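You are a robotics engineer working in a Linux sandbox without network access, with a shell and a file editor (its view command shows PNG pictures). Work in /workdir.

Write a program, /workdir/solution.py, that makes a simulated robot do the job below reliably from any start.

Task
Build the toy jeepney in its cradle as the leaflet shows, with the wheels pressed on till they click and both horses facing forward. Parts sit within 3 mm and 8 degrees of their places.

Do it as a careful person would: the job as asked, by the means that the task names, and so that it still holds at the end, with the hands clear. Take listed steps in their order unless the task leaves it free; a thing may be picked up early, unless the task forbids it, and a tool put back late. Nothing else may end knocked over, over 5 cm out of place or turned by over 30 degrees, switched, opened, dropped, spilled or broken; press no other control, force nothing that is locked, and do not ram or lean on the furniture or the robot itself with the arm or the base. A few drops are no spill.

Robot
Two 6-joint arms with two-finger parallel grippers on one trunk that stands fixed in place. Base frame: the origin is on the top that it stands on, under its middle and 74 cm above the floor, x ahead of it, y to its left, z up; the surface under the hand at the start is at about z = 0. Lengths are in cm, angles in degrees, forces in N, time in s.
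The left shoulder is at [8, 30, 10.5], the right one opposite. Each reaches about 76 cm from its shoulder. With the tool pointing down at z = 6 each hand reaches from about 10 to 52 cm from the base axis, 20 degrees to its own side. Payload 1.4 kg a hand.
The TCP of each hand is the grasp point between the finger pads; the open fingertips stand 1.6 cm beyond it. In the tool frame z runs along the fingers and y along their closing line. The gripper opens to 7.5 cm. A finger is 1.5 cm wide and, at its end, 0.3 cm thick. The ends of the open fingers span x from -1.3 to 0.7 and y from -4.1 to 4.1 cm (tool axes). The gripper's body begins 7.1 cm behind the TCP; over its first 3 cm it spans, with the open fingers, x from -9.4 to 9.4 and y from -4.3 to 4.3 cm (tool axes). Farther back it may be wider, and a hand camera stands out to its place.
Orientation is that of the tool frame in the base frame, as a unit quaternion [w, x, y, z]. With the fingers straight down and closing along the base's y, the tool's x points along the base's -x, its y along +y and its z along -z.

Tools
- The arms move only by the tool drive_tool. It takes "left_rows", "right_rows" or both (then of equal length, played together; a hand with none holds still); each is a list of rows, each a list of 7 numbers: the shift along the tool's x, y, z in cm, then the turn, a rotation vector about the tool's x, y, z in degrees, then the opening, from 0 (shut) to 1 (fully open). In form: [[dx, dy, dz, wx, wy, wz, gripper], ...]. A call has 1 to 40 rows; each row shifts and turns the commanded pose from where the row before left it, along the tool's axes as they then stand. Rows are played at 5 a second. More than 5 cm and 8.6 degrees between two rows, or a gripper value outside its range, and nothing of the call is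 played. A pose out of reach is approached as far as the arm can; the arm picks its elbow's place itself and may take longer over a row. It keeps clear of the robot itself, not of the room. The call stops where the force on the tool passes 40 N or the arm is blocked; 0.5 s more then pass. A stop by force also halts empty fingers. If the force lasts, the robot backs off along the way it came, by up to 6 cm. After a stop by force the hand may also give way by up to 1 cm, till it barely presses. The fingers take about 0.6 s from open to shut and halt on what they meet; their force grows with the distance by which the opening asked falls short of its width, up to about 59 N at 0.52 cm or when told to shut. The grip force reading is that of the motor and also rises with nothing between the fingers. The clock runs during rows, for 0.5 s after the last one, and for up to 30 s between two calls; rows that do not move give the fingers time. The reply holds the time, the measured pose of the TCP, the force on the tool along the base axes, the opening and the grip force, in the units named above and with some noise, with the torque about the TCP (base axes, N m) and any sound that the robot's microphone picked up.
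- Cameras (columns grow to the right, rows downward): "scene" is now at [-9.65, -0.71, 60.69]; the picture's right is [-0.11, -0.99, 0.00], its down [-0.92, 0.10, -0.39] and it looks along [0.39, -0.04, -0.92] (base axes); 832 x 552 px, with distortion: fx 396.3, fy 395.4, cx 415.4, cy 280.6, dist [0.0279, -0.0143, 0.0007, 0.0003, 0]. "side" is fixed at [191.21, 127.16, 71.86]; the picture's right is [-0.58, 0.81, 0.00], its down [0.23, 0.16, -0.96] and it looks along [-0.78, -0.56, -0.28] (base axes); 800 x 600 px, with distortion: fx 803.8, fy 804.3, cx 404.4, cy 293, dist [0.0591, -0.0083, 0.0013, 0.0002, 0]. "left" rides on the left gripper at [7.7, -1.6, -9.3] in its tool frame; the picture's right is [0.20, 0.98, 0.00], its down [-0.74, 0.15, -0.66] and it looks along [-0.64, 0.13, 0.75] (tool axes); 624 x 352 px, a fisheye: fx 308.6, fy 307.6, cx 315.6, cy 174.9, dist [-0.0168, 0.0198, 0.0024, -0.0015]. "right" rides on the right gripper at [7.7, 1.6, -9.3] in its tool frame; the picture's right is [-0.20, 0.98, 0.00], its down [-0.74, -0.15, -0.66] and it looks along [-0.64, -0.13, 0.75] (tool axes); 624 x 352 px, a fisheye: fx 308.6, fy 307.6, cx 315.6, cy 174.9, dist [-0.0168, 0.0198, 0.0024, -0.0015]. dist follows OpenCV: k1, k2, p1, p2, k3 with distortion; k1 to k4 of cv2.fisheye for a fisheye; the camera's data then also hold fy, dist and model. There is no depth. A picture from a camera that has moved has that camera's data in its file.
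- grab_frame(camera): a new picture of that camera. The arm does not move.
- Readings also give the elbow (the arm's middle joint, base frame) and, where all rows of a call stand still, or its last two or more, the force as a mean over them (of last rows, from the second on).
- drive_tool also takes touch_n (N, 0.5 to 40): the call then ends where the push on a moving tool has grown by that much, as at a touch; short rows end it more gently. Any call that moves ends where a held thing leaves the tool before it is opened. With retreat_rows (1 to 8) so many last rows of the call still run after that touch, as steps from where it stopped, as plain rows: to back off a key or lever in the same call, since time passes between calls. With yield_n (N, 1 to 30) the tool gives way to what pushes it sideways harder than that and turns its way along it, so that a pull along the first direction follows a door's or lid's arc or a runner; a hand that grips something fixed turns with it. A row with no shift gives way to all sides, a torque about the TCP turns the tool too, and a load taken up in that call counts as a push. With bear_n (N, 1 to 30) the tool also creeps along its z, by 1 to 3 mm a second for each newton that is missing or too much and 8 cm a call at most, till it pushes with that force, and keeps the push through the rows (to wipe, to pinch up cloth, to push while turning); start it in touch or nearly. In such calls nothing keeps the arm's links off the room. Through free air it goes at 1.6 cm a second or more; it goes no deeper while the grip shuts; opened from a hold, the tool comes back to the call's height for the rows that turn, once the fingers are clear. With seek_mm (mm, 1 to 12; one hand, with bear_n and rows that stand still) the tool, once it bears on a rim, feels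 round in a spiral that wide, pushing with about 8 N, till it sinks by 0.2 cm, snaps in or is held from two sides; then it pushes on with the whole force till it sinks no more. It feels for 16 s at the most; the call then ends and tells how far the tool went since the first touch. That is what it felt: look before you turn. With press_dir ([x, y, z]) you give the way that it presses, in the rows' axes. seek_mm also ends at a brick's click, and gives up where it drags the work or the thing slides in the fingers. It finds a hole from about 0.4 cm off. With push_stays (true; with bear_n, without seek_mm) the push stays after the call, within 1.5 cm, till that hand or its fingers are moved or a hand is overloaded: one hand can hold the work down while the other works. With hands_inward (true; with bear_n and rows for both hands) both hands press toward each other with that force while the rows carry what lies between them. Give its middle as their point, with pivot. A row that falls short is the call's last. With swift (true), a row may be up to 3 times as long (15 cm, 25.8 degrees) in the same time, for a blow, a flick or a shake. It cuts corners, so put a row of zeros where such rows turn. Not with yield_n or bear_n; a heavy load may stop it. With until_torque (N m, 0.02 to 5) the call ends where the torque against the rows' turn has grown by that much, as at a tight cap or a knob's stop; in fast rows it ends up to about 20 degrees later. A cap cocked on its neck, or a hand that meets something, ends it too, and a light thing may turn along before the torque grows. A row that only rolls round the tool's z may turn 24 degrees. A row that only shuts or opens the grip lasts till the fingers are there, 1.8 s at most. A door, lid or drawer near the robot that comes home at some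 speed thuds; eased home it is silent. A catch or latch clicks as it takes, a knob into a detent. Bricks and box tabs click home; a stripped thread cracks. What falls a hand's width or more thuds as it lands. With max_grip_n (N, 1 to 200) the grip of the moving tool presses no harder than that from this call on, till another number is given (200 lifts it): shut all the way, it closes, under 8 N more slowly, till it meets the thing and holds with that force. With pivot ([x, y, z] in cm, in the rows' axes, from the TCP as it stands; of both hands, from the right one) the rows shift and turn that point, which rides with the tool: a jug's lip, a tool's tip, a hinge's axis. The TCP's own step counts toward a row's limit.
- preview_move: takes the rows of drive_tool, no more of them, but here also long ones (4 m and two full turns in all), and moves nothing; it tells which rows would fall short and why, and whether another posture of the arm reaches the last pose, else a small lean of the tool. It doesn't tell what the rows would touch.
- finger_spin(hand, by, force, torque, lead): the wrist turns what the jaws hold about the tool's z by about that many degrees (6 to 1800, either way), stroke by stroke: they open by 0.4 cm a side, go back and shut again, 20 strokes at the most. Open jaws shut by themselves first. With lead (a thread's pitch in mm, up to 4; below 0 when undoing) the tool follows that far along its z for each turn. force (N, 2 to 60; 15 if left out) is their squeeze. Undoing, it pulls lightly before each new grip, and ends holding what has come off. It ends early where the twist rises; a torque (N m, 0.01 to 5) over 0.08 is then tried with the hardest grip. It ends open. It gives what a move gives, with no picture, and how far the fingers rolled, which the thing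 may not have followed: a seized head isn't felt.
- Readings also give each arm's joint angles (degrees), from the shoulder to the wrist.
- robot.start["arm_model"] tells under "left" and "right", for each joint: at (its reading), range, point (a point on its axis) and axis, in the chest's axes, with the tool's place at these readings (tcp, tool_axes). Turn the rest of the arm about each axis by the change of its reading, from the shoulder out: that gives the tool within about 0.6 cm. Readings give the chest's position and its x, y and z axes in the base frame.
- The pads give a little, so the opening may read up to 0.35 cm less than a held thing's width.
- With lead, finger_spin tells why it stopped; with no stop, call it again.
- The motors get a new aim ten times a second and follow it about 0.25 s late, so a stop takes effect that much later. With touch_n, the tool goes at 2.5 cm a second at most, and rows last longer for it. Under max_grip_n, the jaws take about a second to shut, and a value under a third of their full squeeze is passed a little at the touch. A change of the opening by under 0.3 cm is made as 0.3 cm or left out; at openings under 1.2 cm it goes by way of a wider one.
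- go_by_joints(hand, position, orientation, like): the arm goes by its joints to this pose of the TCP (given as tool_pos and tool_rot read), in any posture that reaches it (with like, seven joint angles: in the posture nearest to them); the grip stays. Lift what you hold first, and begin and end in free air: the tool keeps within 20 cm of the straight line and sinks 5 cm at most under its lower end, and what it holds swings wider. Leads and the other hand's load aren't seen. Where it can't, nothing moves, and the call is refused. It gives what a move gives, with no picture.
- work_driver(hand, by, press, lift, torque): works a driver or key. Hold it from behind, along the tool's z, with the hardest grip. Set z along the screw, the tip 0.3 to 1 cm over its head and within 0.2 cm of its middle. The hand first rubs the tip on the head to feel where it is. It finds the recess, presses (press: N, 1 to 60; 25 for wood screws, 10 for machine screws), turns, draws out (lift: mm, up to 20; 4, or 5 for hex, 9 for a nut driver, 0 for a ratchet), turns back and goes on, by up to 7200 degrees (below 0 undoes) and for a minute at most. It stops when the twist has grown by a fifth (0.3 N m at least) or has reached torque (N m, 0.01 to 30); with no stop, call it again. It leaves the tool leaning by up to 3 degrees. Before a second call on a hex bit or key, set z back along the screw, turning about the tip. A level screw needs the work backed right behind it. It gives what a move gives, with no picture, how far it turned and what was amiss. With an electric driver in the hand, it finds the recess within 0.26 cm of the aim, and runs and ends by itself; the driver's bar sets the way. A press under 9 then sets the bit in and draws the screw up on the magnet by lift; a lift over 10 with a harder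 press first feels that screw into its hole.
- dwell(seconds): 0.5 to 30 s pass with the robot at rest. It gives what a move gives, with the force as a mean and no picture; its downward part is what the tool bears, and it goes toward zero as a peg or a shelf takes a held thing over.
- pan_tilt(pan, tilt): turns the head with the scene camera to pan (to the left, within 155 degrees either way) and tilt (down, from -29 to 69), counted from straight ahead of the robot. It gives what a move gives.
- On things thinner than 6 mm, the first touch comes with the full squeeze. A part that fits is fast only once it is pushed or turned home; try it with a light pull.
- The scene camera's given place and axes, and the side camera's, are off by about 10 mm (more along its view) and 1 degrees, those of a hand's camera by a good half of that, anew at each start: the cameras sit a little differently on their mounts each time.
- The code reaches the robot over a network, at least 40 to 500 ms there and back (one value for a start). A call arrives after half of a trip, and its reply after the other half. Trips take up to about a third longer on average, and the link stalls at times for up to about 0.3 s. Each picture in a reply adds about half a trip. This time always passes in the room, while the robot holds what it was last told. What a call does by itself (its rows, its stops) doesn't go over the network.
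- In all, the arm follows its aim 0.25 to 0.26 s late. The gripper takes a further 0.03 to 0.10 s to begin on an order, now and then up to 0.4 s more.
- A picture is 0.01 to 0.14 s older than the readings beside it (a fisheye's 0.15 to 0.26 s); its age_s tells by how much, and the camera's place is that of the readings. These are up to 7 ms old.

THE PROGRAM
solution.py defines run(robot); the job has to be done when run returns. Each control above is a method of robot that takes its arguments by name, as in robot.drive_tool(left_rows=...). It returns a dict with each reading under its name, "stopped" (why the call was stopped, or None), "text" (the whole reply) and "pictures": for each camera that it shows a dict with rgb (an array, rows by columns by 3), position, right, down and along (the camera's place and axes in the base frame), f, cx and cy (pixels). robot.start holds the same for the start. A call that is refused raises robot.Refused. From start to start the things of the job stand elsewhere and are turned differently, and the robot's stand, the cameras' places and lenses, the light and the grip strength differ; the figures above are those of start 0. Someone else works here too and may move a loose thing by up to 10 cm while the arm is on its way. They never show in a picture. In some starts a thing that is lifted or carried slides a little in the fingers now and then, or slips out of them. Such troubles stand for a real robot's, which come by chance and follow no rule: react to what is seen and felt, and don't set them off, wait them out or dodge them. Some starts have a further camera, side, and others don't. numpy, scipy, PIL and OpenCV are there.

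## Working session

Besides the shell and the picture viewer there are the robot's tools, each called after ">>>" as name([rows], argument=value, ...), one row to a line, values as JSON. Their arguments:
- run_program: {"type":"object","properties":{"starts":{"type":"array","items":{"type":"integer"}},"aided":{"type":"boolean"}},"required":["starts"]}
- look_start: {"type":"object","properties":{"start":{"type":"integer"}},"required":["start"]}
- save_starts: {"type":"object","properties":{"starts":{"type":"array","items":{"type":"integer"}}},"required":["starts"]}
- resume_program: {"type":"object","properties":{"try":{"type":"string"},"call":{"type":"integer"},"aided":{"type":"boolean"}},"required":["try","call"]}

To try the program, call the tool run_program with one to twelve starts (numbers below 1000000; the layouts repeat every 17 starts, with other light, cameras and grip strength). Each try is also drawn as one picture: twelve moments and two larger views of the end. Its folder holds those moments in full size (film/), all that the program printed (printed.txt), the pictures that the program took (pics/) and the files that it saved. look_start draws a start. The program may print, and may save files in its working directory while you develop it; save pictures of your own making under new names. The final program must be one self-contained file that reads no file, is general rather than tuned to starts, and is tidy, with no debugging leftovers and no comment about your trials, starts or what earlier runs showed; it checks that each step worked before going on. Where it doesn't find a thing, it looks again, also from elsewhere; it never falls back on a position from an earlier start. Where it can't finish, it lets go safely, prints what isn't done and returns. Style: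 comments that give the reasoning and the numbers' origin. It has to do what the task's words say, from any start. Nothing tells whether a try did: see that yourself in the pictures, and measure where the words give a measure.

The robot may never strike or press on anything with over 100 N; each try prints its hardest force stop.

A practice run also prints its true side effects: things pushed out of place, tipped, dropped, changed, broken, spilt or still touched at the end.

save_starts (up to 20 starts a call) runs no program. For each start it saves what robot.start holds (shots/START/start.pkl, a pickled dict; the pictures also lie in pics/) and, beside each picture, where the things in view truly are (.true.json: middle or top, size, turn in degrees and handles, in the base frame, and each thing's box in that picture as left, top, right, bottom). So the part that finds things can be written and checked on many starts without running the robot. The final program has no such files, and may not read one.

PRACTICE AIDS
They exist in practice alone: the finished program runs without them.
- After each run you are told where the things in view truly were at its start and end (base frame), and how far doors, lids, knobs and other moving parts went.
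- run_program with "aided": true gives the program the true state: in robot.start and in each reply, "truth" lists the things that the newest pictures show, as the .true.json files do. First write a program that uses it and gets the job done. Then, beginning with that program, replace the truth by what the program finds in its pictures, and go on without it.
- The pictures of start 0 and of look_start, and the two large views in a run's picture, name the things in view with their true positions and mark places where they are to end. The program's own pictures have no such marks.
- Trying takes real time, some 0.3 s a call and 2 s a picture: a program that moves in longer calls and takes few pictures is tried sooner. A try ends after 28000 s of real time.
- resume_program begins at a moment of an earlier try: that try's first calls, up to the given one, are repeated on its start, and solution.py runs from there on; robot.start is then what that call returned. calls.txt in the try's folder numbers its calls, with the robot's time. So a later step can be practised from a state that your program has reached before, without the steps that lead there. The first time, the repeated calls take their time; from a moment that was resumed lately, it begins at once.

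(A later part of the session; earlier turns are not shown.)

>>> run_program(starts=[221,222,224,225,226,227,229,232,233,234,235,236])

```text
start 221: the program ran to its end; ended at 846 s after 450 calls; force stops 0; side effects: none; picture: runs/024_start221/film.png
truly, at the start (base frame, cm): side panel middle [37.3, 23.8, 3.9], turned -50.0 degrees; toy horse middle [46.6, 14.0, 2.6], turned 40.0 degrees; toy bench middle [60.1, 12.7, 1.1], turned 65.0 degrees; side panel middle [8.5, -16.2, 3.9], turned -42.0 degrees; toy horse middle [18.1, -25.6, 2.6], turned -132.0 degrees; toy bench middle [59.3, 21.9, 1.1], turned -135.0 degrees; windscreen middle [40.7, 9.0, 3.9], turned -50.0 degrees; toy bonnet middle [39.5, 42.0, 2.0], turned -93.0 degrees; toy roof middle [-9.7, -25.1, 1.5], turned -150.0 degrees; route sign middle [36.2, 4.0, 1.3], turned -144.0 degrees; toy wheel middle [28.4, 21.9, 3.0], turned -50.0 degrees; toy wheel middle [33.9, 15.4, 3.0], turned -50.0 degrees; toy wheel middle [10.6, -7.3, 3.0], turned 138.0 degrees; toy wheel middle [17.0, -13.0, 3.0], turned 138.0 degrees; parts board middle [36.8, 18.1, 0.8], turned -140.0 degrees; jeepney leaflet middle [43.5, -23.8, 13.3], turned -134.0 degrees
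truly, at the end (base frame, cm): side panel middle [34.5, -1.2, 7.9], turned -45.0 degrees; toy horse middle [22.6, 7.9, 10.0], turned -45.0 degrees; toy bench middle [31.8, -6.2, 5.9], turned -45.0 degrees; side panel middle [29.5, -6.2, 7.9], turned -45.0 degrees; toy horse middle [20.3, 5.7, 10.0], turned -45.0 degrees; toy bench middle [34.5, -3.4, 5.9], turned 136.0 degrees; windscreen middle [25.9, 2.3, 7.9], turned -44.0 degrees; toy bonnet middle [22.9, 5.4, 6.8], turned -45.0 degrees; toy roof middle [31.4, -3.0, 11.9], turned -44.0 degrees; route sign middle [26.3, 1.9, 12.9], turned 135.0 degrees; toy wheel middle [26.3, 9.1, 3.0], turned -45.0 degrees; toy wheel middle [37.7, -2.1, 3.0], turned -45.0 degrees; toy wheel middle [19.1, 1.9, 3.0], turned 135.0 degrees; toy wheel middle [30.5, -9.4, 3.0], turned -45.0 degrees
The wheel is in place.
The wheel is in place.
The wheel is in place.
The wheel is in place.
The bench is in place.
The bench is in place.
Setback with the windscreen: the windscreen can't be taken as planned.
The windscreen is in place.
The bonnet is in place.
The panel is in place.
The panel is in place.
Setback with the roof: a part slipped out of the fingers.
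The roof is in place.
The sign is in place.
Setback with the horse: the horse can't be taken as planned.
The horse is in place.
The horse is in place.
The jeepney is built.

start 222: the program ran to its end; ended at 1053 s after 601 calls; force stops 0; side effects: none; picture: runs/024_start222/film.png
truly, at the start (base frame, cm): side panel middle [18.8, 52.6, 3.9], turned 5.0 degrees; toy horse middle [32.2, 54.4, 2.6], turned 95.0 degrees; toy bench middle [13.6, 68.1, 1.1], turned -70.0 degrees; side panel middle [24.0, 11.0, 3.9], turned -3.0 degrees; toy horse middle [37.4, 9.6, 2.6], turned -93.0 degrees; toy bench middle [23.0, 74.3, 1.1], turned -66.0 degrees; windscreen middle [32.8, 46.7, 3.9], turned 5.0 degrees; toy bonnet middle [38.5, 79.7, 2.0], turned 34.0 degrees; toy roof middle [43.7, -4.7, 1.5], turned 92.0 degrees; route sign middle [36.9, 26.4, 1.3], turned 100.0 degrees; toy wheel middle [15.2, 44.2, 3.0], turned 5.0 degrees; toy wheel middle [23.7, 45.0, 3.0], turned 5.0 degrees; toy wheel middle [20.1, 19.2, 3.0], turned 177.0 degrees; toy wheel middle [28.6, 18.8, 3.0], turned 177.0 degrees; jeepney chassis middle [31.1, 35.0, 3.8], turned 0.0 degrees; jeepney leaflet middle [60.1, 36.3, 13.3], turned -92.0 degrees
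truly, at the end (base frame, cm): side panel middle [35.3, 38.5, 7.9], turned 180.0 degrees; toy horse middle [20.3, 36.6, 10.0], turned -1.0 degrees; toy bench middle [36.7, 33.0, 5.9], turned 179.0 degrees; side panel middle [35.2, 31.4, 7.9], turned -1.0 degrees; toy horse middle [20.3, 33.4, 10.0], turned -1.0 degrees; toy bench middle [36.8, 36.9, 5.9], turned 180.0 degrees; windscreen middle [26.7, 35.0, 7.9], turned -1.0 degrees; toy bonnet middle [22.3, 35.1, 6.8], turned -1.0 degrees; toy roof middle [34.4, 34.9, 11.9], turned -1.0 degrees; route sign middle [27.4, 34.9, 12.9], turned -1.0 degrees; toy wheel middle [22.2, 40.2, 3.0], turned -1.0 degrees; toy wheel middle [38.2, 40.0, 3.0], turned -1.0 degrees; toy wheel middle [22.1, 30.0, 3.0], turned 179.0 degrees; toy wheel middle [38.1, 29.8, 3.0], turned 179.0 degrees; parts board middle [24.2, 52.0, 0.8], turned -87.0 degrees
The wheel is in place.
The wheel is in place.
The wheel is in place.
The wheel is in place.
The bench is in place.
The bench is in place.
The windscreen is in place.
The bonnet is in place.
Setback with the panel: the panel does not sit right.
Setback with the panel: the panel does not sit right.
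Setback with the panel: the panel does not sit right.
The panel is in place.
Setback with the panel: the panel does not sit right.
Setback with the panel: the fingers did not close on the panel.
Setback with the panel: a part slipped out of the fingers.
Setback with the panel: the panel does not sit right.
The panel is in place.
The windscreen is in place.
The roof is in place.
The sign is in place.
The horse is in place.
The horse is in place.
The jeepney is built.

start 224: the program ran to its end; ended at 829 s after 512 calls; force stops 0; side effects: none; picture: runs/024_start224/film.png
truly, at the start (base frame, cm): side panel middle [58.2, 33.5, 3.9], turned -55.0 degrees; toy horse middle [66.6, 22.9, 2.6], turned 35.0 degrees; toy bench middle [79.4, 28.9, 1.1], turned -64.0 degrees; side panel middle [24.1, 1.7, 3.9], turned -45.0 degrees; toy horse middle [33.2, -8.3, 2.6], turned -135.0 degrees; toy bench middle [79.2, 47.6, 1.1], turned 165.0 degrees; windscreen middle [60.3, 18.4, 3.9], turned -55.0 degrees; toy bonnet middle [42.8, 55.9, 2.0], turned -21.0 degrees; toy roof middle [26.3, -17.3, 1.5], turned 121.0 degrees; route sign middle [33.5, 28.8, 1.3], turned -151.0 degrees; toy wheel middle [49.2, 32.3, 3.0], turned -55.0 degrees; toy wheel middle [54.1, 25.4, 3.0], turned -55.0 degrees; toy wheel middle [26.8, 10.4, 3.0], turned 135.0 degrees; toy wheel middle [32.8, 4.4, 3.0], turned 135.0 degrees; jeepney chassis middle [46.7, 16.9, 3.8], turned -45.0 degrees; parts board middle [57.3, 27.9, 0.8], turned -145.0 degrees
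truly, at the end (base frame, cm): side panel middle [52.2, 16.6, 7.9], turned -44.0 degrees; toy horse middle [40.2, 25.5, 10.0], turned -45.0 degrees; toy bench middle [49.4, 11.6, 5.9], turned -44.0 degrees; side panel middle [47.2, 11.5, 7.9], turned -45.0 degrees; toy horse middle [37.9, 23.2, 10.0], turned -45.0 degrees; toy bench middle [52.2, 14.4, 5.9], turned 136.0 degrees; windscreen middle [43.6, 20.0, 7.9], turned -45.0 degrees; toy bonnet middle [40.5, 23.0, 6.8], turned -44.0 degrees; toy roof middle [49.0, 14.7, 11.9], turned -45.0 degrees; route sign middle [44.1, 19.7, 12.9], turned -45.0 degrees; toy wheel middle [43.9, 26.8, 3.0], turned -44.0 degrees; toy wheel middle [55.3, 15.6, 3.0], turned 136.0 degrees; toy wheel middle [36.8, 19.5, 3.0], turned 136.0 degrees; toy wheel middle [48.2, 8.3, 3.0], turned -44.0 degrees
The wheel is in place.
Setback with the wheel: something is in the way.
The wheel is in place.
The wheel is in place.
The wheel is in place.
The bench is in place.
The bench is in place.
The windscreen is in place.
The bonnet is in place.
The panel is in place.
The panel is in place.
The roof is in place.
The sign is in place.
The horse is in place.
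The horse is in place.
The jeepney is built.

start 225: the program ran to its end; ended at 811 s after 418 calls; force stops 0; side effects: none; picture: runs/024_start225/film.png
truly, at the start (base frame, cm): side panel middle [55.0, 45.1, 3.9], turned -45.0 degrees; toy horse middle [65.0, 36.1, 2.6], turned 45.0 degrees; toy bench middle [54.7, 23.9, 1.1], turned 114.0 degrees; side panel middle [25.9, 4.1, 3.9], turned -27.0 degrees; toy horse middle [37.6, -2.7, 2.6], turned -117.0 degrees; toy bench middle [66.4, 46.4, 1.1], turned 149.0 degrees; windscreen middle [59.6, 30.6, 3.9], turned -45.0 degrees; toy bonnet middle [56.1, 61.3, 2.0], turned 63.0 degrees; toy roof middle [16.4, -8.4, 1.5], turned -51.0 degrees; route sign middle [41.9, 9.8, 1.8], turned -58.0 degrees; toy wheel middle [46.3, 42.5, 3.0], turned -45.0 degrees; toy wheel middle [52.3, 36.5, 3.0], turned -45.0 degrees; toy wheel middle [25.8, 13.2, 3.0], turned 153.0 degrees; toy wheel middle [33.3, 9.3, 3.0], turned 153.0 degrees; parts board middle [31.3, 5.8, 0.8], turned -117.0 degrees; jeepney leaflet middle [59.7, -2.1, 13.3], turned -133.0 degrees
truly, at the end (base frame, cm): side panel middle [48.7, 20.1, 7.9], turned -45.0 degrees; toy horse middle [36.7, 29.1, 10.0], turned -45.0 degrees; toy bench middle [45.9, 15.1, 5.9], turned 136.0 degrees; side panel middle [43.7, 15.0, 7.9], turned -45.0 degrees; toy horse middle [34.4, 26.8, 10.0], turned -45.0 degrees; toy bench middle [48.7, 17.9, 5.9], turned 135.0 degrees; windscreen middle [40.1, 23.5, 7.9], turned -44.0 degrees; toy bonnet middle [37.0, 26.6, 6.8], turned -45.0 degrees; toy roof middle [45.5, 18.1, 11.9], turned -45.0 degrees; route sign middle [40.5, 23.1, 12.9], turned -44.0 degrees; toy wheel middle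 [40.4, 30.3, 3.0], turned -44.0 degrees; toy wheel middle [51.9, 19.1, 3.0], turned -44.0 degrees; toy wheel middle [33.3, 23.0, 3.0], turned 136.0 degrees; toy wheel middle [44.7, 11.8, 3.0], turned 136.0 degrees; parts board middle [31.3, 5.8, 0.8], turned -117.0 degrees
The wheel is in place.
The wheel is in place.
The wheel is in place.
The wheel is in place.
The bench is in place.
The bench is in place.
The windscreen is in place.
The bonnet is in place.
The panel is in place.
The panel is in place.
Setback with the roof: a part slipped out of the fingers.
The roof is in place.
The sign is in place.
The horse is in place.
The horse is in place.
The jeepney is built.

start 226: the program ran to its end; ended at 1045 s after 479 calls; force stops 0; side effects: none; picture: runs/024_start226/film.png
truly, at the start (base frame, cm): side panel middle [51.8, 39.0, 3.9], turned -48.0 degrees; toy horse middle [61.3, 29.4, 2.6], turned 42.0 degrees; toy bench middle [36.6, 60.5, 1.1], turned -164.0 degrees; side panel middle [17.2, 9.4, 3.9], turned -46.0 degrees; toy horse middle [26.1, -0.8, 2.6], turned -136.0 degrees; toy bench middle [68.2, 43.1, 1.1], turned 90.0 degrees; windscreen middle [55.6, 24.3, 3.9], turned -48.0 degrees; toy bonnet middle [76.9, 56.3, 2.0], turned 143.0 degrees; toy roof middle [11.8, -11.7, 1.5], turned 21.0 degrees; route sign middle [20.8, 10.0, 2.1], turned -146.0 degrees; toy wheel middle [43.0, 36.9, 3.0], turned -48.0 degrees; toy wheel middle [48.6, 30.5, 3.0], turned -48.0 degrees; toy wheel middle [20.0, 18.0, 3.0], turned 134.0 degrees; toy wheel middle [25.9, 11.9, 3.0], turned 134.0 degrees; jeepney leaflet middle [61.1, 1.2, 13.3], turned -134.0 degrees; parts board middle [22.9, 9.3, 0.8], turned -136.0 degrees
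truly, at the end (base frame, cm): side panel middle [48.7, 19.9, 7.9], turned -46.0 degrees; toy horse middle [16.3, -7.8, 1.8], turned 0.0 degrees; toy bench middle [45.8, 15.1, 5.9], turned 135.0 degrees; side panel middle [43.3, 14.6, 7.9], turned -46.0 degrees; toy horse middle [54.9, 33.7, 1.7], turned -105.0 degrees; toy bench middle [48.5, 17.7, 5.9], turned 135.0 degrees; windscreen middle [40.7, 23.0, 8.0], turned -46.0 degrees; toy bonnet middle [51.9, 41.5, 2.7], turned 40.0 degrees; toy roof middle [58.1, 24.9, 2.9], turned -25.0 degrees; route sign middle [62.4, 34.8, 0.8], turned -138.0 degrees; toy wheel middle [40.6, 30.4, 3.0], turned -45.0 degrees; toy wheel middle [51.8, 19.0, 3.0], turned 134.0 degrees; toy wheel middle [33.3, 23.3, 3.0], turned 134.0 degrees; toy wheel middle [44.5, 11.8, 3.0], turned 134.0 degrees
The wheel is in place.
The wheel is in place.
The wheel is in place.
The wheel is in place.
The bench is in place.
Setback with the bench: the bench sits in the fingers otherwise than planned.
The bench is in place.
The windscreen is in place.
The bonnet is in place.
The panel is in place.
The panel is in place.
The roof is in place.
The sign is in place.
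The horse is in place.
Setback with the horse: the bonnet is not where it was.
Setback with the horse: the right board is not where it was.
Setback with the horse: the left board is not where it was.
Setback with the horse: there is no way to bring the horse to its place.
Setback with the horse: there is no way to bring the horse to its place.
Setback with the horse: there is no way to bring the horse to its place.
Stopped, as there is no way to bring the horse to its place. Not in place: horse.

start 227: the program ran to its end; ended at 780 s after 420 calls; force stops 0; side effects: none; picture: runs/024_start227/film.png
truly, at the start (base frame, cm): side panel middle [43.6, 33.1, 3.9], turned -30.0 degrees; toy horse middle [55.6, 27.0, 2.6], turned 60.0 degrees; toy bench middle [70.7, 27.1, 1.1], turned 8.0 degrees; side panel middle [12.2, 10.8, 3.9], turned -57.0 degrees; toy horse middle [19.0, -0.9, 2.6], turned -147.0 degrees; toy bench middle [55.1, 49.6, 1.1], turned 39.0 degrees; windscreen middle [51.8, 20.3, 3.9], turned -30.0 degrees; toy bonnet middle [33.5, 50.9, 2.0], turned -78.0 degrees; toy roof middle [4.2, -12.1, 1.5], turned -141.0 degrees; route sign middle [56.6, 9.2, 1.3], turned 118.0 degrees; toy wheel middle [35.9, 28.3, 3.0], turned -30.0 degrees; toy wheel middle [43.2, 24.1, 3.0], turned -30.0 degrees; toy wheel middle [16.6, 18.8, 3.0], turned 123.0 degrees; toy wheel middle [21.2, 11.6, 3.0], turned 123.0 degrees; parts board middle [45.0, 27.6, 0.8], turned -120.0 degrees; jeepney chassis middle [36.1, 13.4, 3.8], turned -45.0 degrees
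truly, at the end (base frame, cm): side panel middle [41.6, 12.9, 7.9], turned -45.0 degrees; toy horse middle [29.5, 22.0, 10.0], turned -45.0 degrees; toy bench middle [41.5, 10.8, 5.9], turned -44.0 degrees; side panel middle [36.6, 7.9, 7.9], turned -45.0 degrees; toy horse middle [27.3, 19.7, 10.0], turned -45.0 degrees; toy bench middle [38.8, 8.0, 5.9], turned -44.0 degrees; windscreen middle [33.0, 16.4, 7.9], turned -45.0 degrees; toy bonnet middle [29.8, 19.5, 6.8], turned -44.0 degrees; toy roof middle [38.4, 11.1, 11.9], turned -44.0 degrees; route sign middle [33.3, 16.1, 12.9], turned 136.0 degrees; toy wheel middle [33.3, 23.2, 3.0], turned -45.0 degrees; toy wheel middle [44.7, 12.0, 3.0], turned -45.0 degrees; toy wheel middle [26.2, 16.0, 3.0], turned 135.0 degrees; toy wheel middle [37.6, 4.8, 3.0], turned 135.0 degrees; jeepney leaflet middle [51.3, -13.5, 13.3], turned -135.0 degrees
The wheel is in place.
The wheel is in place.
The wheel is in place.
The wheel is in place.
The bench is in place.
The bench is in place.
The windscreen is in place.
The bonnet is in place.
The panel is in place.
The panel is in place.
The roof is in place.
Setback with the sign: the sign can't be taken as planned.
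The sign is in place.
The roof is in place.
The horse is in place.
The horse is in place.
The jeepney is built.

start 229: the program ran to its end; ended at 754 s after 482 calls; force stops 0; side effects: none; picture: runs/024_start229/film.png
truly, at the start (base frame, cm): side panel middle [58.0, 28.7, 3.9], turned -44.0 degrees; toy horse middle [68.3, 19.9, 2.6], turned 46.0 degrees; toy bench middle [68.1, 33.3, 1.1], turned 158.0 degrees; side panel middle [23.4, 2.5, 3.9], turned -56.0 degrees; toy horse middle [30.4, -9.0, 2.6], turned -146.0 degrees; toy bench middle [69.9, 48.1, 1.1], turned 2.0 degrees; windscreen middle [63.0, 14.3, 3.9], turned -44.0 degrees; toy bonnet middle [52.3, 53.6, 2.0], turned -52.0 degrees; toy roof middle [21.1, -23.9, 1.5], turned -36.0 degrees; route sign middle [14.3, -9.9, 1.3], turned -122.0 degrees; toy wheel middle [49.4, 25.9, 3.0], turned -43.0 degrees; toy wheel middle [55.5, 20.0, 3.0], turned -43.0 degrees; toy wheel middle [27.6, 10.6, 3.0], turned 124.0 degrees; toy wheel middle [32.4, 3.5, 3.0], turned 124.0 degrees; jeepney chassis middle [43.2, 13.4, 3.8], turned -45.0 degrees; parts board middle [58.1, 23.1, 0.8], turned -134.0 degrees
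truly, at the end (base frame, cm): side panel middle [48.7, 12.9, 7.9], turned -45.0 degrees; toy horse middle [36.9, 22.0, 10.0], turned -45.0 degrees; toy bench middle [48.6, 10.7, 5.9], turned 135.0 degrees; side panel middle [43.8, 7.9, 7.9], turned -45.0 degrees; toy horse middle [34.6, 19.8, 10.0], turned -45.0 degrees; toy bench middle [46.0, 8.0, 5.9], turned -45.0 degrees; windscreen middle [40.1, 16.4, 7.9], turned -45.0 degrees; toy bonnet middle [37.1, 19.5, 6.8], turned -45.0 degrees; toy roof middle [45.5, 11.1, 11.9], turned -45.0 degrees; route sign middle [40.5, 16.0, 12.9], turned -45.0 degrees; toy wheel middle [40.5, 23.2, 3.0], turned -45.0 degrees; toy wheel middle [51.9, 12.0, 3.0], turned -45.0 degrees; toy wheel middle [33.4, 16.0, 3.0], turned 135.0 degrees; toy wheel middle [44.7, 4.8, 3.0], turned -45.0 degrees
The wheel is in place.
The wheel is in place.
The wheel is in place.
The wheel is in place.
The bench is in place.
Setback with the bench: the bench sits in the fingers otherwise than planned.
The bench is in place.
Setback with the windscreen: the windscreen does not sit right.
The windscreen is in place.
The bonnet is in place.
The panel is in place.
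The panel is in place.
The roof is in place.
The sign is in place.
The horse is in place.
Setback with the horse: out of reach.
The horse is in place.
The jeepney is built.

start 232: the program ran to its end; ended at 645 s after 406 calls; force stops 0; side effects: none; picture: runs/024_start232/film.png
truly, at the start (base frame, cm): side panel middle [52.7, 36.3, 3.9], turned -44.0 degrees; toy horse middle [63.0, 27.5, 2.6], turned 46.0 degrees; toy bench middle [62.9, 42.3, 1.1], turned -86.0 degrees; side panel middle [17.0, 8.8, 3.9], turned -61.0 degrees; toy horse middle [23.0, -3.3, 2.6], turned -151.0 degrees; toy bench middle [67.7, 56.8, 1.1], turned 67.0 degrees; windscreen middle [57.7, 21.9, 3.9], turned -44.0 degrees; toy bonnet middle [55.8, 63.9, 2.0], turned 151.0 degrees; toy roof middle [18.0, -18.6, 1.5], turned -102.0 degrees; route sign middle [36.5, -4.6, 1.3], turned 117.0 degrees; toy wheel middle [44.1, 33.4, 3.0], turned -44.0 degrees; toy wheel middle [50.3, 27.6, 3.0], turned -44.0 degrees; toy wheel middle [21.9, 16.4, 3.0], turned 119.0 degrees; toy wheel middle [26.1, 9.0, 3.0], turned 119.0 degrees; jeepney leaflet middle [59.4, -4.1, 13.3], turned -134.0 degrees; parts board middle [22.5, 7.3, 0.8], turned -151.0 degrees
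truly, at the end (base frame, cm): side panel middle [45.2, 16.5, 7.9], turned -45.0 degrees; toy horse middle [33.2, 25.6, 10.0], turned -45.0 degrees; toy bench middle [42.4, 11.5, 5.9], turned 135.0 degrees; side panel middle [40.1, 11.5, 7.9], turned -45.0 degrees; toy horse middle [31.0, 23.4, 10.0], turned -45.0 degrees; toy bench middle [45.1, 14.3, 5.9], turned -44.0 degrees; windscreen middle [36.6, 20.0, 7.9], turned -44.0 degrees; toy bonnet middle [33.5, 23.1, 6.8], turned -45.0 degrees; toy roof middle [41.9, 14.7, 11.9], turned -45.0 degrees; route sign middle [36.8, 19.7, 12.9], turned 135.0 degrees; toy wheel middle [36.9, 26.8, 3.0], turned -45.0 degrees; toy wheel middle [48.3, 15.5, 3.0], turned -45.0 degrees; toy wheel middle [29.8, 19.6, 3.0], turned 135.0 degrees; toy wheel middle [41.2, 8.3, 3.0], turned 135.0 degrees
The wheel is in place.
The wheel is in place.
The wheel is in place.
The wheel is in place.
The bench is in place.
The bench is in place.
The windscreen is in place.
The bonnet is in place.
The panel is in place.
The panel is in place.
The roof is in place.
The sign is in place.
The horse is in place.
The horse is in place.
The jeepney is built.

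start 233: the program ran to its end; ended at 706 s after 422 calls; force stops 0; side effects: none; picture: runs/024_start233/film.png
truly, at the start (base frame, cm): side panel middle [21.9, 52.7, 3.9], turned -3.0 degrees; toy horse middle [35.4, 52.7, 2.6], turned 87.0 degrees; toy bench middle [10.0, 68.9, 1.1], turned 137.0 degrees; side panel middle [24.7, 12.5, 3.9], turned 6.0 degrees; toy horse middle [38.2, 13.1, 2.6], turned -84.0 degrees; toy bench middle [21.3, 75.6, 1.1], turned -10.0 degrees; windscreen middle [35.0, 45.1, 3.9], turned -3.0 degrees; toy bonnet middle [28.2, 63.8, 2.0], turned -171.0 degrees; toy roof middle [15.3, -2.9, 1.5], turned 134.0 degrees; route sign middle [29.8, 4.7, 1.3], turned 129.0 degrees; toy wheel middle [17.2, 45.0, 3.0], turned -3.0 degrees; toy wheel middle [25.7, 44.5, 3.0], turned -3.0 degrees; toy wheel middle [19.7, 20.0, 3.0], turned -175.0 degrees; toy wheel middle [28.1, 20.9, 3.0], turned -175.0 degrees; jeepney leaflet middle [53.3, 30.2, 13.3], turned -89.0 degrees; jeepney chassis middle [26.1, 35.0, 3.8], turned 0.0 degrees
truly, at the end (base frame, cm): side panel middle [30.2, 38.6, 7.9], turned 1.0 degrees; toy horse middle [15.3, 36.5, 10.0], turned -1.0 degrees; toy bench middle [31.7, 33.1, 5.9], turned 0.0 degrees; side panel middle [30.3, 31.5, 7.9], turned 1.0 degrees; toy horse middle [15.3, 33.3, 10.0], turned 0.0 degrees; toy bench middle [31.7, 37.0, 5.9], turned -179.0 degrees; windscreen middle [21.7, 34.9, 7.9], turned 1.0 degrees; toy bonnet middle [17.3, 34.9, 6.8], turned 0.0 degrees; toy roof middle [29.4, 35.1, 11.9], turned 1.0 degrees; route sign middle [22.4, 35.0, 12.9], turned -180.0 degrees; toy wheel middle [17.1, 40.0, 3.0], turned 1.0 degrees; toy wheel middle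 [33.1, 40.2, 3.0], turned 1.0 degrees; toy wheel middle [17.2, 29.8, 3.0], turned -179.0 degrees; toy wheel middle [33.2, 30.0, 3.0], turned -179.0 degrees
The wheel is in place.
The wheel is in place.
The wheel is in place.
The wheel is in place.
The bench is in place.
The bench is in place.
The windscreen is in place.
The bonnet is in place.
The panel is in place.
The panel is in place.
The roof is in place.
The sign is in place.
The horse is in place.
The horse is in place.
The jeepney is built.

start 234: the program ran to its end; ended at 694 s after 423 calls; force stops 0; side effects: none; picture: runs/024_start234/film.png
truly, at the start (base frame, cm): side panel middle [50.8, 49.5, 3.9], turned -50.0 degrees; toy horse middle [60.0, 39.5, 2.6], turned 40.0 degrees; toy bench middle [65.9, 28.3, 1.1], turned -46.0 degrees; side panel middle [21.8, 11.1, 3.9], turned -39.0 degrees; toy horse middle [31.8, 2.0, 2.6], turned -129.0 degrees; toy bench middle [73.9, 51.6, 1.1], turned -48.0 degrees; windscreen middle [54.0, 34.6, 3.9], turned -50.0 degrees; toy bonnet middle [61.9, 51.9, 2.0], turned -129.0 degrees; toy roof middle [20.8, -14.3, 1.5], turned -141.0 degrees; route sign middle [25.7, 24.4, 0.4], turned 152.0 degrees; toy wheel middle [41.9, 47.6, 3.0], turned -50.0 degrees; toy wheel middle [47.3, 41.1, 3.0], turned -50.0 degrees; toy wheel middle [23.6, 20.0, 3.0], turned 141.0 degrees; toy wheel middle [30.1, 14.7, 3.0], turned 141.0 degrees; parts board middle [50.3, 43.8, 0.8], turned -140.0 degrees; jeepney leaflet middle [62.1, -0.9, 13.3], turned -140.0 degrees
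truly, at the end (base frame, cm): side panel middle [48.7, 20.1, 7.9], turned -44.0 degrees; toy horse middle [36.7, 29.0, 10.0], turned -45.0 degrees; toy bench middle [48.7, 17.8, 5.9], turned -44.0 degrees; side panel middle [43.7, 15.0, 7.9], turned -45.0 degrees; toy horse middle [34.4, 26.8, 10.0], turned -45.0 degrees; toy bench middle [46.0, 15.0, 5.9], turned -45.0 degrees; windscreen middle [40.2, 23.5, 7.9], turned -45.0 degrees; toy bonnet middle [36.9, 26.5, 6.8], turned -45.0 degrees; toy roof middle [45.7, 18.1, 11.9], turned -45.0 degrees; route sign middle [40.7, 23.0, 12.9], turned 135.0 degrees; toy wheel middle [40.4, 30.3, 3.0], turned -44.0 degrees; toy wheel middle [51.8, 19.1, 3.0], turned 135.0 degrees; toy wheel middle [33.3, 23.0, 3.0], turned 135.0 degrees; toy wheel middle [44.7, 11.8, 3.0], turned 135.0 degrees
The wheel is in place.
The wheel is in place.
The wheel is in place.
The wheel is in place.
The bench is in place.
The bench is in place.
The windscreen is in place.
The bonnet is in place.
The panel is in place.
The panel is in place.
The roof is in place.
The sign is in place.
The horse is in place.
The horse is in place.
The jeepney is built.

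start 235: the program ran to its end; ended at 916 s after 496 calls; force stops 0; side effects: none; picture: runs/024_start235/film.png
truly, at the start (base frame, cm): side panel middle [45.5, 20.0, 3.9], turned -42.0 degrees; toy horse middle [56.0, 11.5, 2.6], turned 48.0 degrees; toy bench middle [42.0, 34.7, 1.1], turned 108.0 degrees; side panel middle [12.4, -13.2, 3.9], turned -51.0 degrees; toy horse middle [20.3, -24.2, 2.6], turned -141.0 degrees; toy bench middle [74.8, 18.1, 1.1], turned 46.0 degrees; windscreen middle [50.8, 5.8, 3.9], turned -42.0 degrees; toy bonnet middle [55.2, 37.7, 2.0], turned -130.0 degrees; toy roof middle [-9.0, -22.3, 1.5], turned -127.0 degrees; route sign middle [5.2, 8.2, 1.3], turned 6.0 degrees; toy wheel middle [36.9, 16.9, 3.0], turned -42.0 degrees; toy wheel middle [43.3, 11.2, 3.0], turned -42.0 degrees; toy wheel middle [16.0, -4.9, 3.0], turned 129.0 degrees; toy wheel middle [21.3, -11.5, 3.0], turned 129.0 degrees; parts board middle [45.8, 14.3, 0.8], turned -132.0 degrees; jeepney chassis middle [29.1, -0.8, 3.8], turned -45.0 degrees
truly, at the end (base frame, cm): side panel middle [34.6, -1.2, 7.9], turned -45.0 degrees; toy horse middle [22.6, 8.0, 10.0], turned -45.0 degrees; toy bench middle [31.8, -6.1, 5.9], turned 135.0 degrees; side panel middle [29.6, -6.2, 7.9], turned -45.0 degrees; toy horse middle [20.5, 5.6, 10.0], turned -45.0 degrees; toy bench middle [34.5, -3.4, 5.9], turned -45.0 degrees; windscreen middle [26.0, 2.3, 7.9], turned -45.0 degrees; toy bonnet middle [23.0, 5.4, 6.8], turned -44.0 degrees; toy roof middle [31.5, -3.1, 11.9], turned -45.0 degrees; route sign middle [26.5, 1.9, 12.9], turned -45.0 degrees; toy wheel middle [26.4, 9.1, 3.0], turned -45.0 degrees; toy wheel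 middle [37.7, -2.2, 3.0], turned 135.0 degrees; toy wheel middle [19.2, 1.9, 3.0], turned 135.0 degrees; toy wheel middle [30.6, -9.4, 3.0], turned -45.0 degrees
The wheel is in place.
The wheel is in place.
The wheel is in place.
The wheel is in place.
The bench is in place.
The bench is in place.
The windscreen is in place.
The bonnet is in place.
The panel is in place.
The panel is in place.
Setback with the roof: the roof does not sit right.
Setback with the roof: the roof does not lie right on the walls.
Setback with the roof: the roof does not sit right.
Setback with the roof: the roof does not lie right on the walls.
The roof is in place.
The sign is in place.
The horse is in place.
The horse is in place.
The jeepney is built.

start 236: the program ran to its end; ended at 710 s after 389 calls; force stops 0; side effects: none; picture: runs/024_start236/film.png
truly, at the start (base frame, cm): side panel middle [51.2, 40.7, 3.9], turned -41.0 degrees; toy horse middle [61.8, 32.3, 2.6], turned 49.0 degrees; toy bench middle [68.4, 41.9, 1.1], turned -179.0 degrees; side panel middle [17.0, 4.5, 3.9], turned -42.0 degrees; toy horse middle [26.5, -5.0, 2.6], turned -132.0 degrees; toy bench middle [28.9, 49.7, 1.1], turned -66.0 degrees; windscreen middle [56.7, 26.5, 3.9], turned -41.0 degrees; toy bonnet middle [56.5, 60.9, 2.0], turned -76.0 degrees; toy roof middle [14.6, -13.3, 1.5], turned 145.0 degrees; route sign middle [21.6, 33.3, 1.3], turned 145.0 degrees; toy wheel middle [42.7, 37.5, 3.0], turned -41.0 degrees; toy wheel middle [49.1, 31.9, 3.0], turned -41.0 degrees; toy wheel middle [19.1, 13.4, 3.0], turned 138.0 degrees; toy wheel middle [25.4, 7.7, 3.0], turned 138.0 degrees; jeepney leaflet middle [55.3, 0.7, 13.3], turned -140.0 degrees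; parts board middle [22.6, 4.8, 0.8], turned -132.0 degrees
truly, at the end (base frame, cm): side panel middle [41.6, 20.1, 7.9], turned -44.0 degrees; toy horse middle [29.6, 29.1, 10.0], turned -45.0 degrees; toy bench middle [41.5, 17.9, 5.9], turned 136.0 degrees; side panel middle [36.6, 15.0, 7.9], turned -44.0 degrees; toy horse middle [27.4, 26.8, 10.0], turned -45.0 degrees; toy bench middle [38.9, 15.0, 5.9], turned 135.0 degrees; windscreen middle [33.0, 23.5, 7.9], turned -44.0 degrees; toy bonnet middle [29.9, 26.6, 6.8], turned -45.0 degrees; toy roof middle [38.5, 18.2, 11.9], turned -45.0 degrees; route sign middle [33.4, 23.2, 12.9], turned 136.0 degrees; toy wheel middle [33.3, 30.3, 3.0], turned -44.0 degrees; toy wheel middle [46.2, 20.6, 0.7], turned 44.0 degrees; toy wheel middle [26.2, 23.0, 3.0], turned 136.0 degrees; toy wheel middle [37.6, 11.9, 3.0], turned 136.0 degrees; parts board middle [22.7, 4.8, 0.8], turned -132.0 degrees; jeepney leaflet middle [55.3, 0.7, 13.3], turned -140.0 degrees
The wheel is in place.
The wheel is in place.
The wheel is in place.
The wheel is in place.
The bench is in place.
The bench is in place.
The windscreen is in place.
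The bonnet is in place.
The panel is in place.
The panel is in place.
The roof is in place.
The sign is in place.
The horse is in place.
The horse is in place.
The jeepney is built.
```

```bash
cd /workdir; ls runs/024_start236 runs/024_start236/film; ls runs/024_start236/pics | wc -l; grep -n -i -E "heard|click|thud|snap|stopped" runs/024_start236/calls.txt | cut -c1-260 | head -30; sed -n 20,50p runs/024_start236/calls.txt | cut -c1-220
```

```text
runs/024_start236:
calls.txt
film
film.png
pics
printed.txt
solution.py

runs/024_start236/film:
00_0s.png
01_25s.png
02_72s.png
03_95s.png
04_123s.png
05_155s.png
06_227s.png
07_282s.png
08_351s.png
09_434s.png
10_614s.png
11_710s.png
270
20 27.6 s grab_frame
21 39.9 s drive_tool
22 46.8 s drive_tool
23 47.1 s grab_frame
24 48.8 s drive_tool
25 50.6 s drive_tool
26 51.0 s grab_frame
27 53.2 s drive_tool
28 55.1 s drive_tool
29 57.0 s drive_tool
30 57.3 s grab_frame
31 60.3 s drive_tool
32 60.6 s grab_frame
33 62.5 s drive_tool
34 62.9 s grab_frame
35 64.5 s drive_tool
36 66.7 s drive_tool
37 68.3 s drive_tool
38 70.4 s drive_tool
39 72.0 s drive_tool
40 74.6 s drive_tool
41 75.0 s grab_frame
42 78.0 s drive_tool
43 78.3 s grab_frame
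44 80.4 s drive_tool
45 80.7 s grab_frame
46 83.0 s drive_tool
47 84.9 s drive_tool
48 86.7 s drive_tool
49 87.0 s grab_frame
50 89.8 s drive_tool
```

View /workdir/runs/024_start236/film.png

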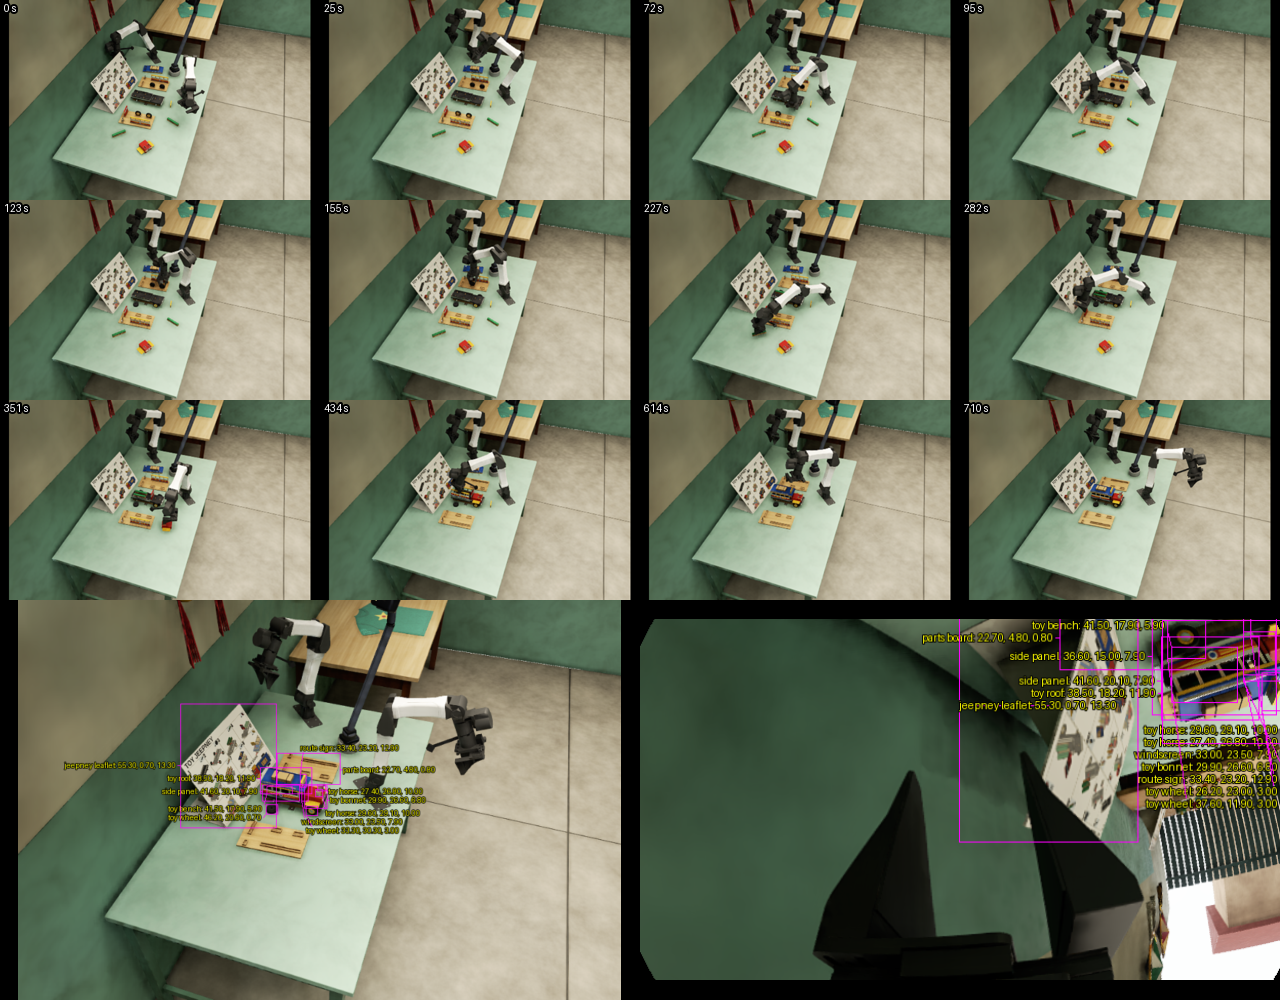

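View /workdir/runs/024_start226/film.png

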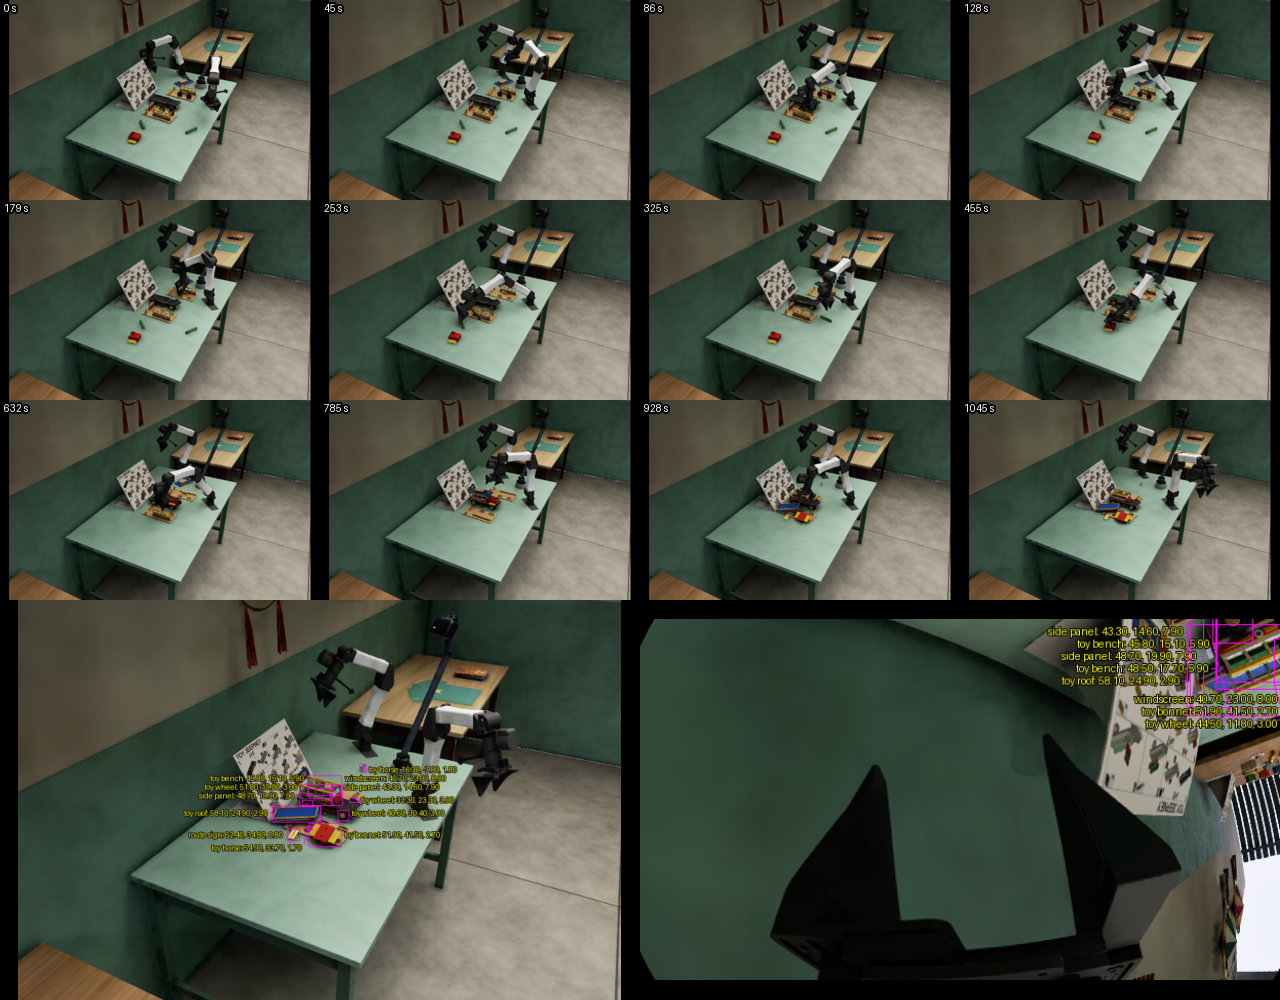

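```bash
cd /workdir && cat src/h_arm.py
```

```text
# ----------------------------------------------------------------------------------------------
# Driving an arm.
# ----------------------------------------------------------------------------------------------
STAND_OFF = 4.5     # cm along the fingers from which a grip is begun, and to which the hand leaves


class Setback(Exception):
    """A step did not work out; the caller looks again and makes a new plan."""


class Impasse(Setback):
    """There is no plan to be made."""


class Misfit(Setback):
    """A part does not go into its seat."""


class Defeat(Exception):
    """A step has been tried often enough; the work ends."""


def between_poses(A, B, cm, degrees):
    """Poses from A (left out) to B in a straight line, in steps no greater than these."""
    step = untwist(inv(A) @ B)
    count = int(max(np.linalg.norm(step[:3]) / cm, np.linalg.norm(step[3:]) / (degrees * DEG))) + 1
    return [A @ twist(step * (k + 1) / count) for k in range(count)]


class Arm:
    """Rows move the commanded pose, which is not read back: it is reckoned here."""
    GIVE = np.array([0.2, 0.2, 0.2, 3.0, 3.0, 3.0]) * DEG / 100     # how the joints yield, per N cm

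    def __init__(self, robot, world, hand):
        self.robot, self.world, self.hand, self.name = robot, world, hand, hand.name
        self.clicks = 0
        self.read(robot.start)
        self.command, self.in_the_open, self.opening, self.held_width = self.reading, self.reading, OPEN, 0

    def read(self, reply):
        self.reply, self.reading = reply, quaternion_pose(reply, self.name)
        self.q, self.width = self.hand.links.inverse(self.reading)[0][0], reply[self.name + "_width"]
        self.clicks += "heard: snap" in reply["text"]
        self.to_present()

    def to_present(self):
        self.hand.stand_at(self.q, self.width)

    @property
    def load(self):
        return next((thing for thing in self.world.things if thing.known and thing.holder is self.hand), None)

    @property
    def force(self):
        return np.array(self.reply[self.name + "_ft_force"])

    @property
    def lead(self):
        """The step from the reading to the command; it makes up for the joints' sag and friction."""
        return untwist(inv(self.reading) @ self.command)

    def in_free_air(self):
        """Here the lead is small. If it seems great, a stop has put the reckoning off."""
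        if np.linalg.norm(self.lead / spread(1.5, 3)) > 1:
            self.command = self.reading

    def play(self, poses):
        """One row for each pose (of the readings), and a row at rest. True if it was cut short."""
        path = [self.command]
        for T in [*poses, None]:
            path += between_poses(path[-1], path[-1] if T is None else T, 4.95, 8.5)
        steps = [untwist(inv(A) @ B) for A, B in zip(path, path[1:])]
        rows = [[*map(float, np.r_[step[:3], step[3:] / DEG]), float(self.opening / OPEN)] for step in steps]
        for k in range(0, len(rows), 40):
            try:
                self.read(self.robot.drive_tool(**{self.name + "_rows": rows[k:k + 40]}))
            except self.robot.Refused as refusal:
                raise Setback(f"a move was refused ({refusal})") from refusal
            stopped = self.reply["stopped"] or "out of reach" in self.reply["text"]
            self.command = self.reading if stopped else path[min(k + 40, len(rows))]
            trace("play", self, rows[k:k + 40], {})
            if self.load and self.width < self.held_width / 2:
                self.load.fall()
                raise Setback("a part slipped out of the fingers")
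            if stopped:
                return True
        return False

    def open_to(self, width):
        self.opening = min(width, OPEN)
        self.play([self.command])

    def command_for(self, T, lead):
        q, room = self.hand.posture(T)
        if room < -2 * DEG:
            raise Setback("out of reach")
        return self.hand.links.forward(q)[0][0] @ twist(lead)

    def line_to(self, T, pace, start=None):
        """Commands that lead straight to a true pose at `pace` cm a row, keeping the present lead."""
        return between_poses(self.command if start is None else start, self.command_for(T, self.lead), pace, 4 * pace)

    def glide(self, T, pace=1.0):
        return self.play(self.line_to(T, pace))

    def stood_off(self, T):
        """The pose drawn back along the fingers, as far as the joints allow."""
        poses = [T @ shift(0, 0, -share * STAND_OFF) for share in (1, 0.75, 0.5)]
        return next((X for X in poses if self.hand.posture(X)[1] > 0.5 * DEG), poses[-1])

    def let_go(self, width):
        """Opens and draws back. A row that only opens lasts till the fingers are open."""
        self.opening = min(width, OPEN)
        self.play([self.command, *self.line_to(self.stood_off(self.hand.pose), 0.8)])

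    def miss(self, T):
        """How far (cm) the fingers are from a true pose; a turn counts at 5 cm of lever."""
        step = untwist(inv(self.hand.pose) @ T)
        return np.linalg.norm(step[:3]) + 5 * np.linalg.norm(step[3:])

    def settle(self, T, within=0.08):
        """Friction leaves the arm a few millimetres short; a second or third go makes that up. If it
        stays much shorter, it has met something, and goes back to where its last travel ended."""
        for _ in range(3):
            before = self.miss(T)
            if before > within and (self.glide(T) or self.miss(T) > max(0.8, 0.6 * before)):
                self.play(between_poses(self.command, self.in_the_open, 1, 4))
                raise Setback("something is in the way")

    def leading(self, command, force, step=np.zeros(6)):
        """The command, changed so that the pads push harder by `force` (N, base axes) and the tool
        makes a small `step`. The wrist yields by some 10 degrees under 25 N: it has to lead by that."""
        links, force = self.hand.links, self.reading[:3, :3].T @ force
        by_joint = links.jacobian(self.q)
        lead = np.linalg.solve(by_joint, step) + self.GIVE * (by_joint.T @ np.r_[force, np.cross(PAD, force)])
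        return links.forward(links.inverse(command)[0][0] + lead)[0][0]

    def lean(self, newtons, way, unloaded):
        """Pushes with this force along `way`, and brings the tool back to the line and the attitude
        of the reading `unloaded`. One call gets most of the way there."""
        gone = (apply(self.reading, PAD) - apply(unloaded, PAD)) @ way
        more = (newtons + way @ self.force) * way
        goal = self.leading(self.command, more, untwist(inv(self.reading) @ shift(gone * way) @ unloaded))
        return self.play(between_poses(self.command, goal, 0.7, 2.5))

    def relax(self):
        """Takes the command's lead back, so that the tool no longer pushes."""
        self.play(between_poses(self.command, self.reading, 1.6, 5))

    def travel(self, goal, opening=None):
        """Goes to a posture by a free way, the slower the nearer it passes things. Until its camera
        has seen the work, an arm may be 1.5 cm off; so the way is to be wider than that if it can."""
        space = Space(self.world, self.hand, max(self.width, opening or 0))
        found = space.route(self.q, goal, 2.5) or space.route(self.q, goal, 1.2) or space.route(self.q, goal, 0.4)
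        if found is None:
            raise Setback("no free way")
        q, clear = found
        T = self.hand.links.forward(q)[0]
        lengths = np.linalg.norm(np.diff(T[:, :3, 3], axis=0), axis=1)
        angles = Rotation.from_matrix(T[:-1, :3, :3].transpose(0, 2, 1) @ T[1:, :3, :3]).magnitude()
        swings = np.abs(np.diff(q, axis=0)).max(1)      # a nearly straight elbow turns fast for a short way
        pace = np.clip(0.3 + 0.2 * np.minimum(clear[:-1], clear[1:]), 0.3, 1)
        at_full_pace = np.max([lengths / 4.6, angles / (7.8 * DEG), swings / (9 * DEG)], axis=0)
        rows = np.r_[0, np.cumsum(at_full_pace / pace + 1e-6)]
        count = int(rows[-1]) + 1
        marks = rows[-1] / count * np.r_[1:count, count - 0.35, count]      # it eases out, to be still for a picture
        self.opening = self.opening if opening is None else min(opening, OPEN)
        if self.play(self.hand.links.forward(np.stack([np.interp(marks, rows, joint) for joint in q.T], 1))[0]):
            raise Setback("the arm was stopped")
        self.in_free_air()
        self.in_the_open = self.command

    def shoot(self):
        self.in_free_air()
        reply = self.robot.grab_frame(camera=self.name)
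        self.clicks += "heard: snap" in reply["text"]
        return Shot(self.hand, self.q, self.width, View(reply["pictures"][self.name], self.hand.tints))
```

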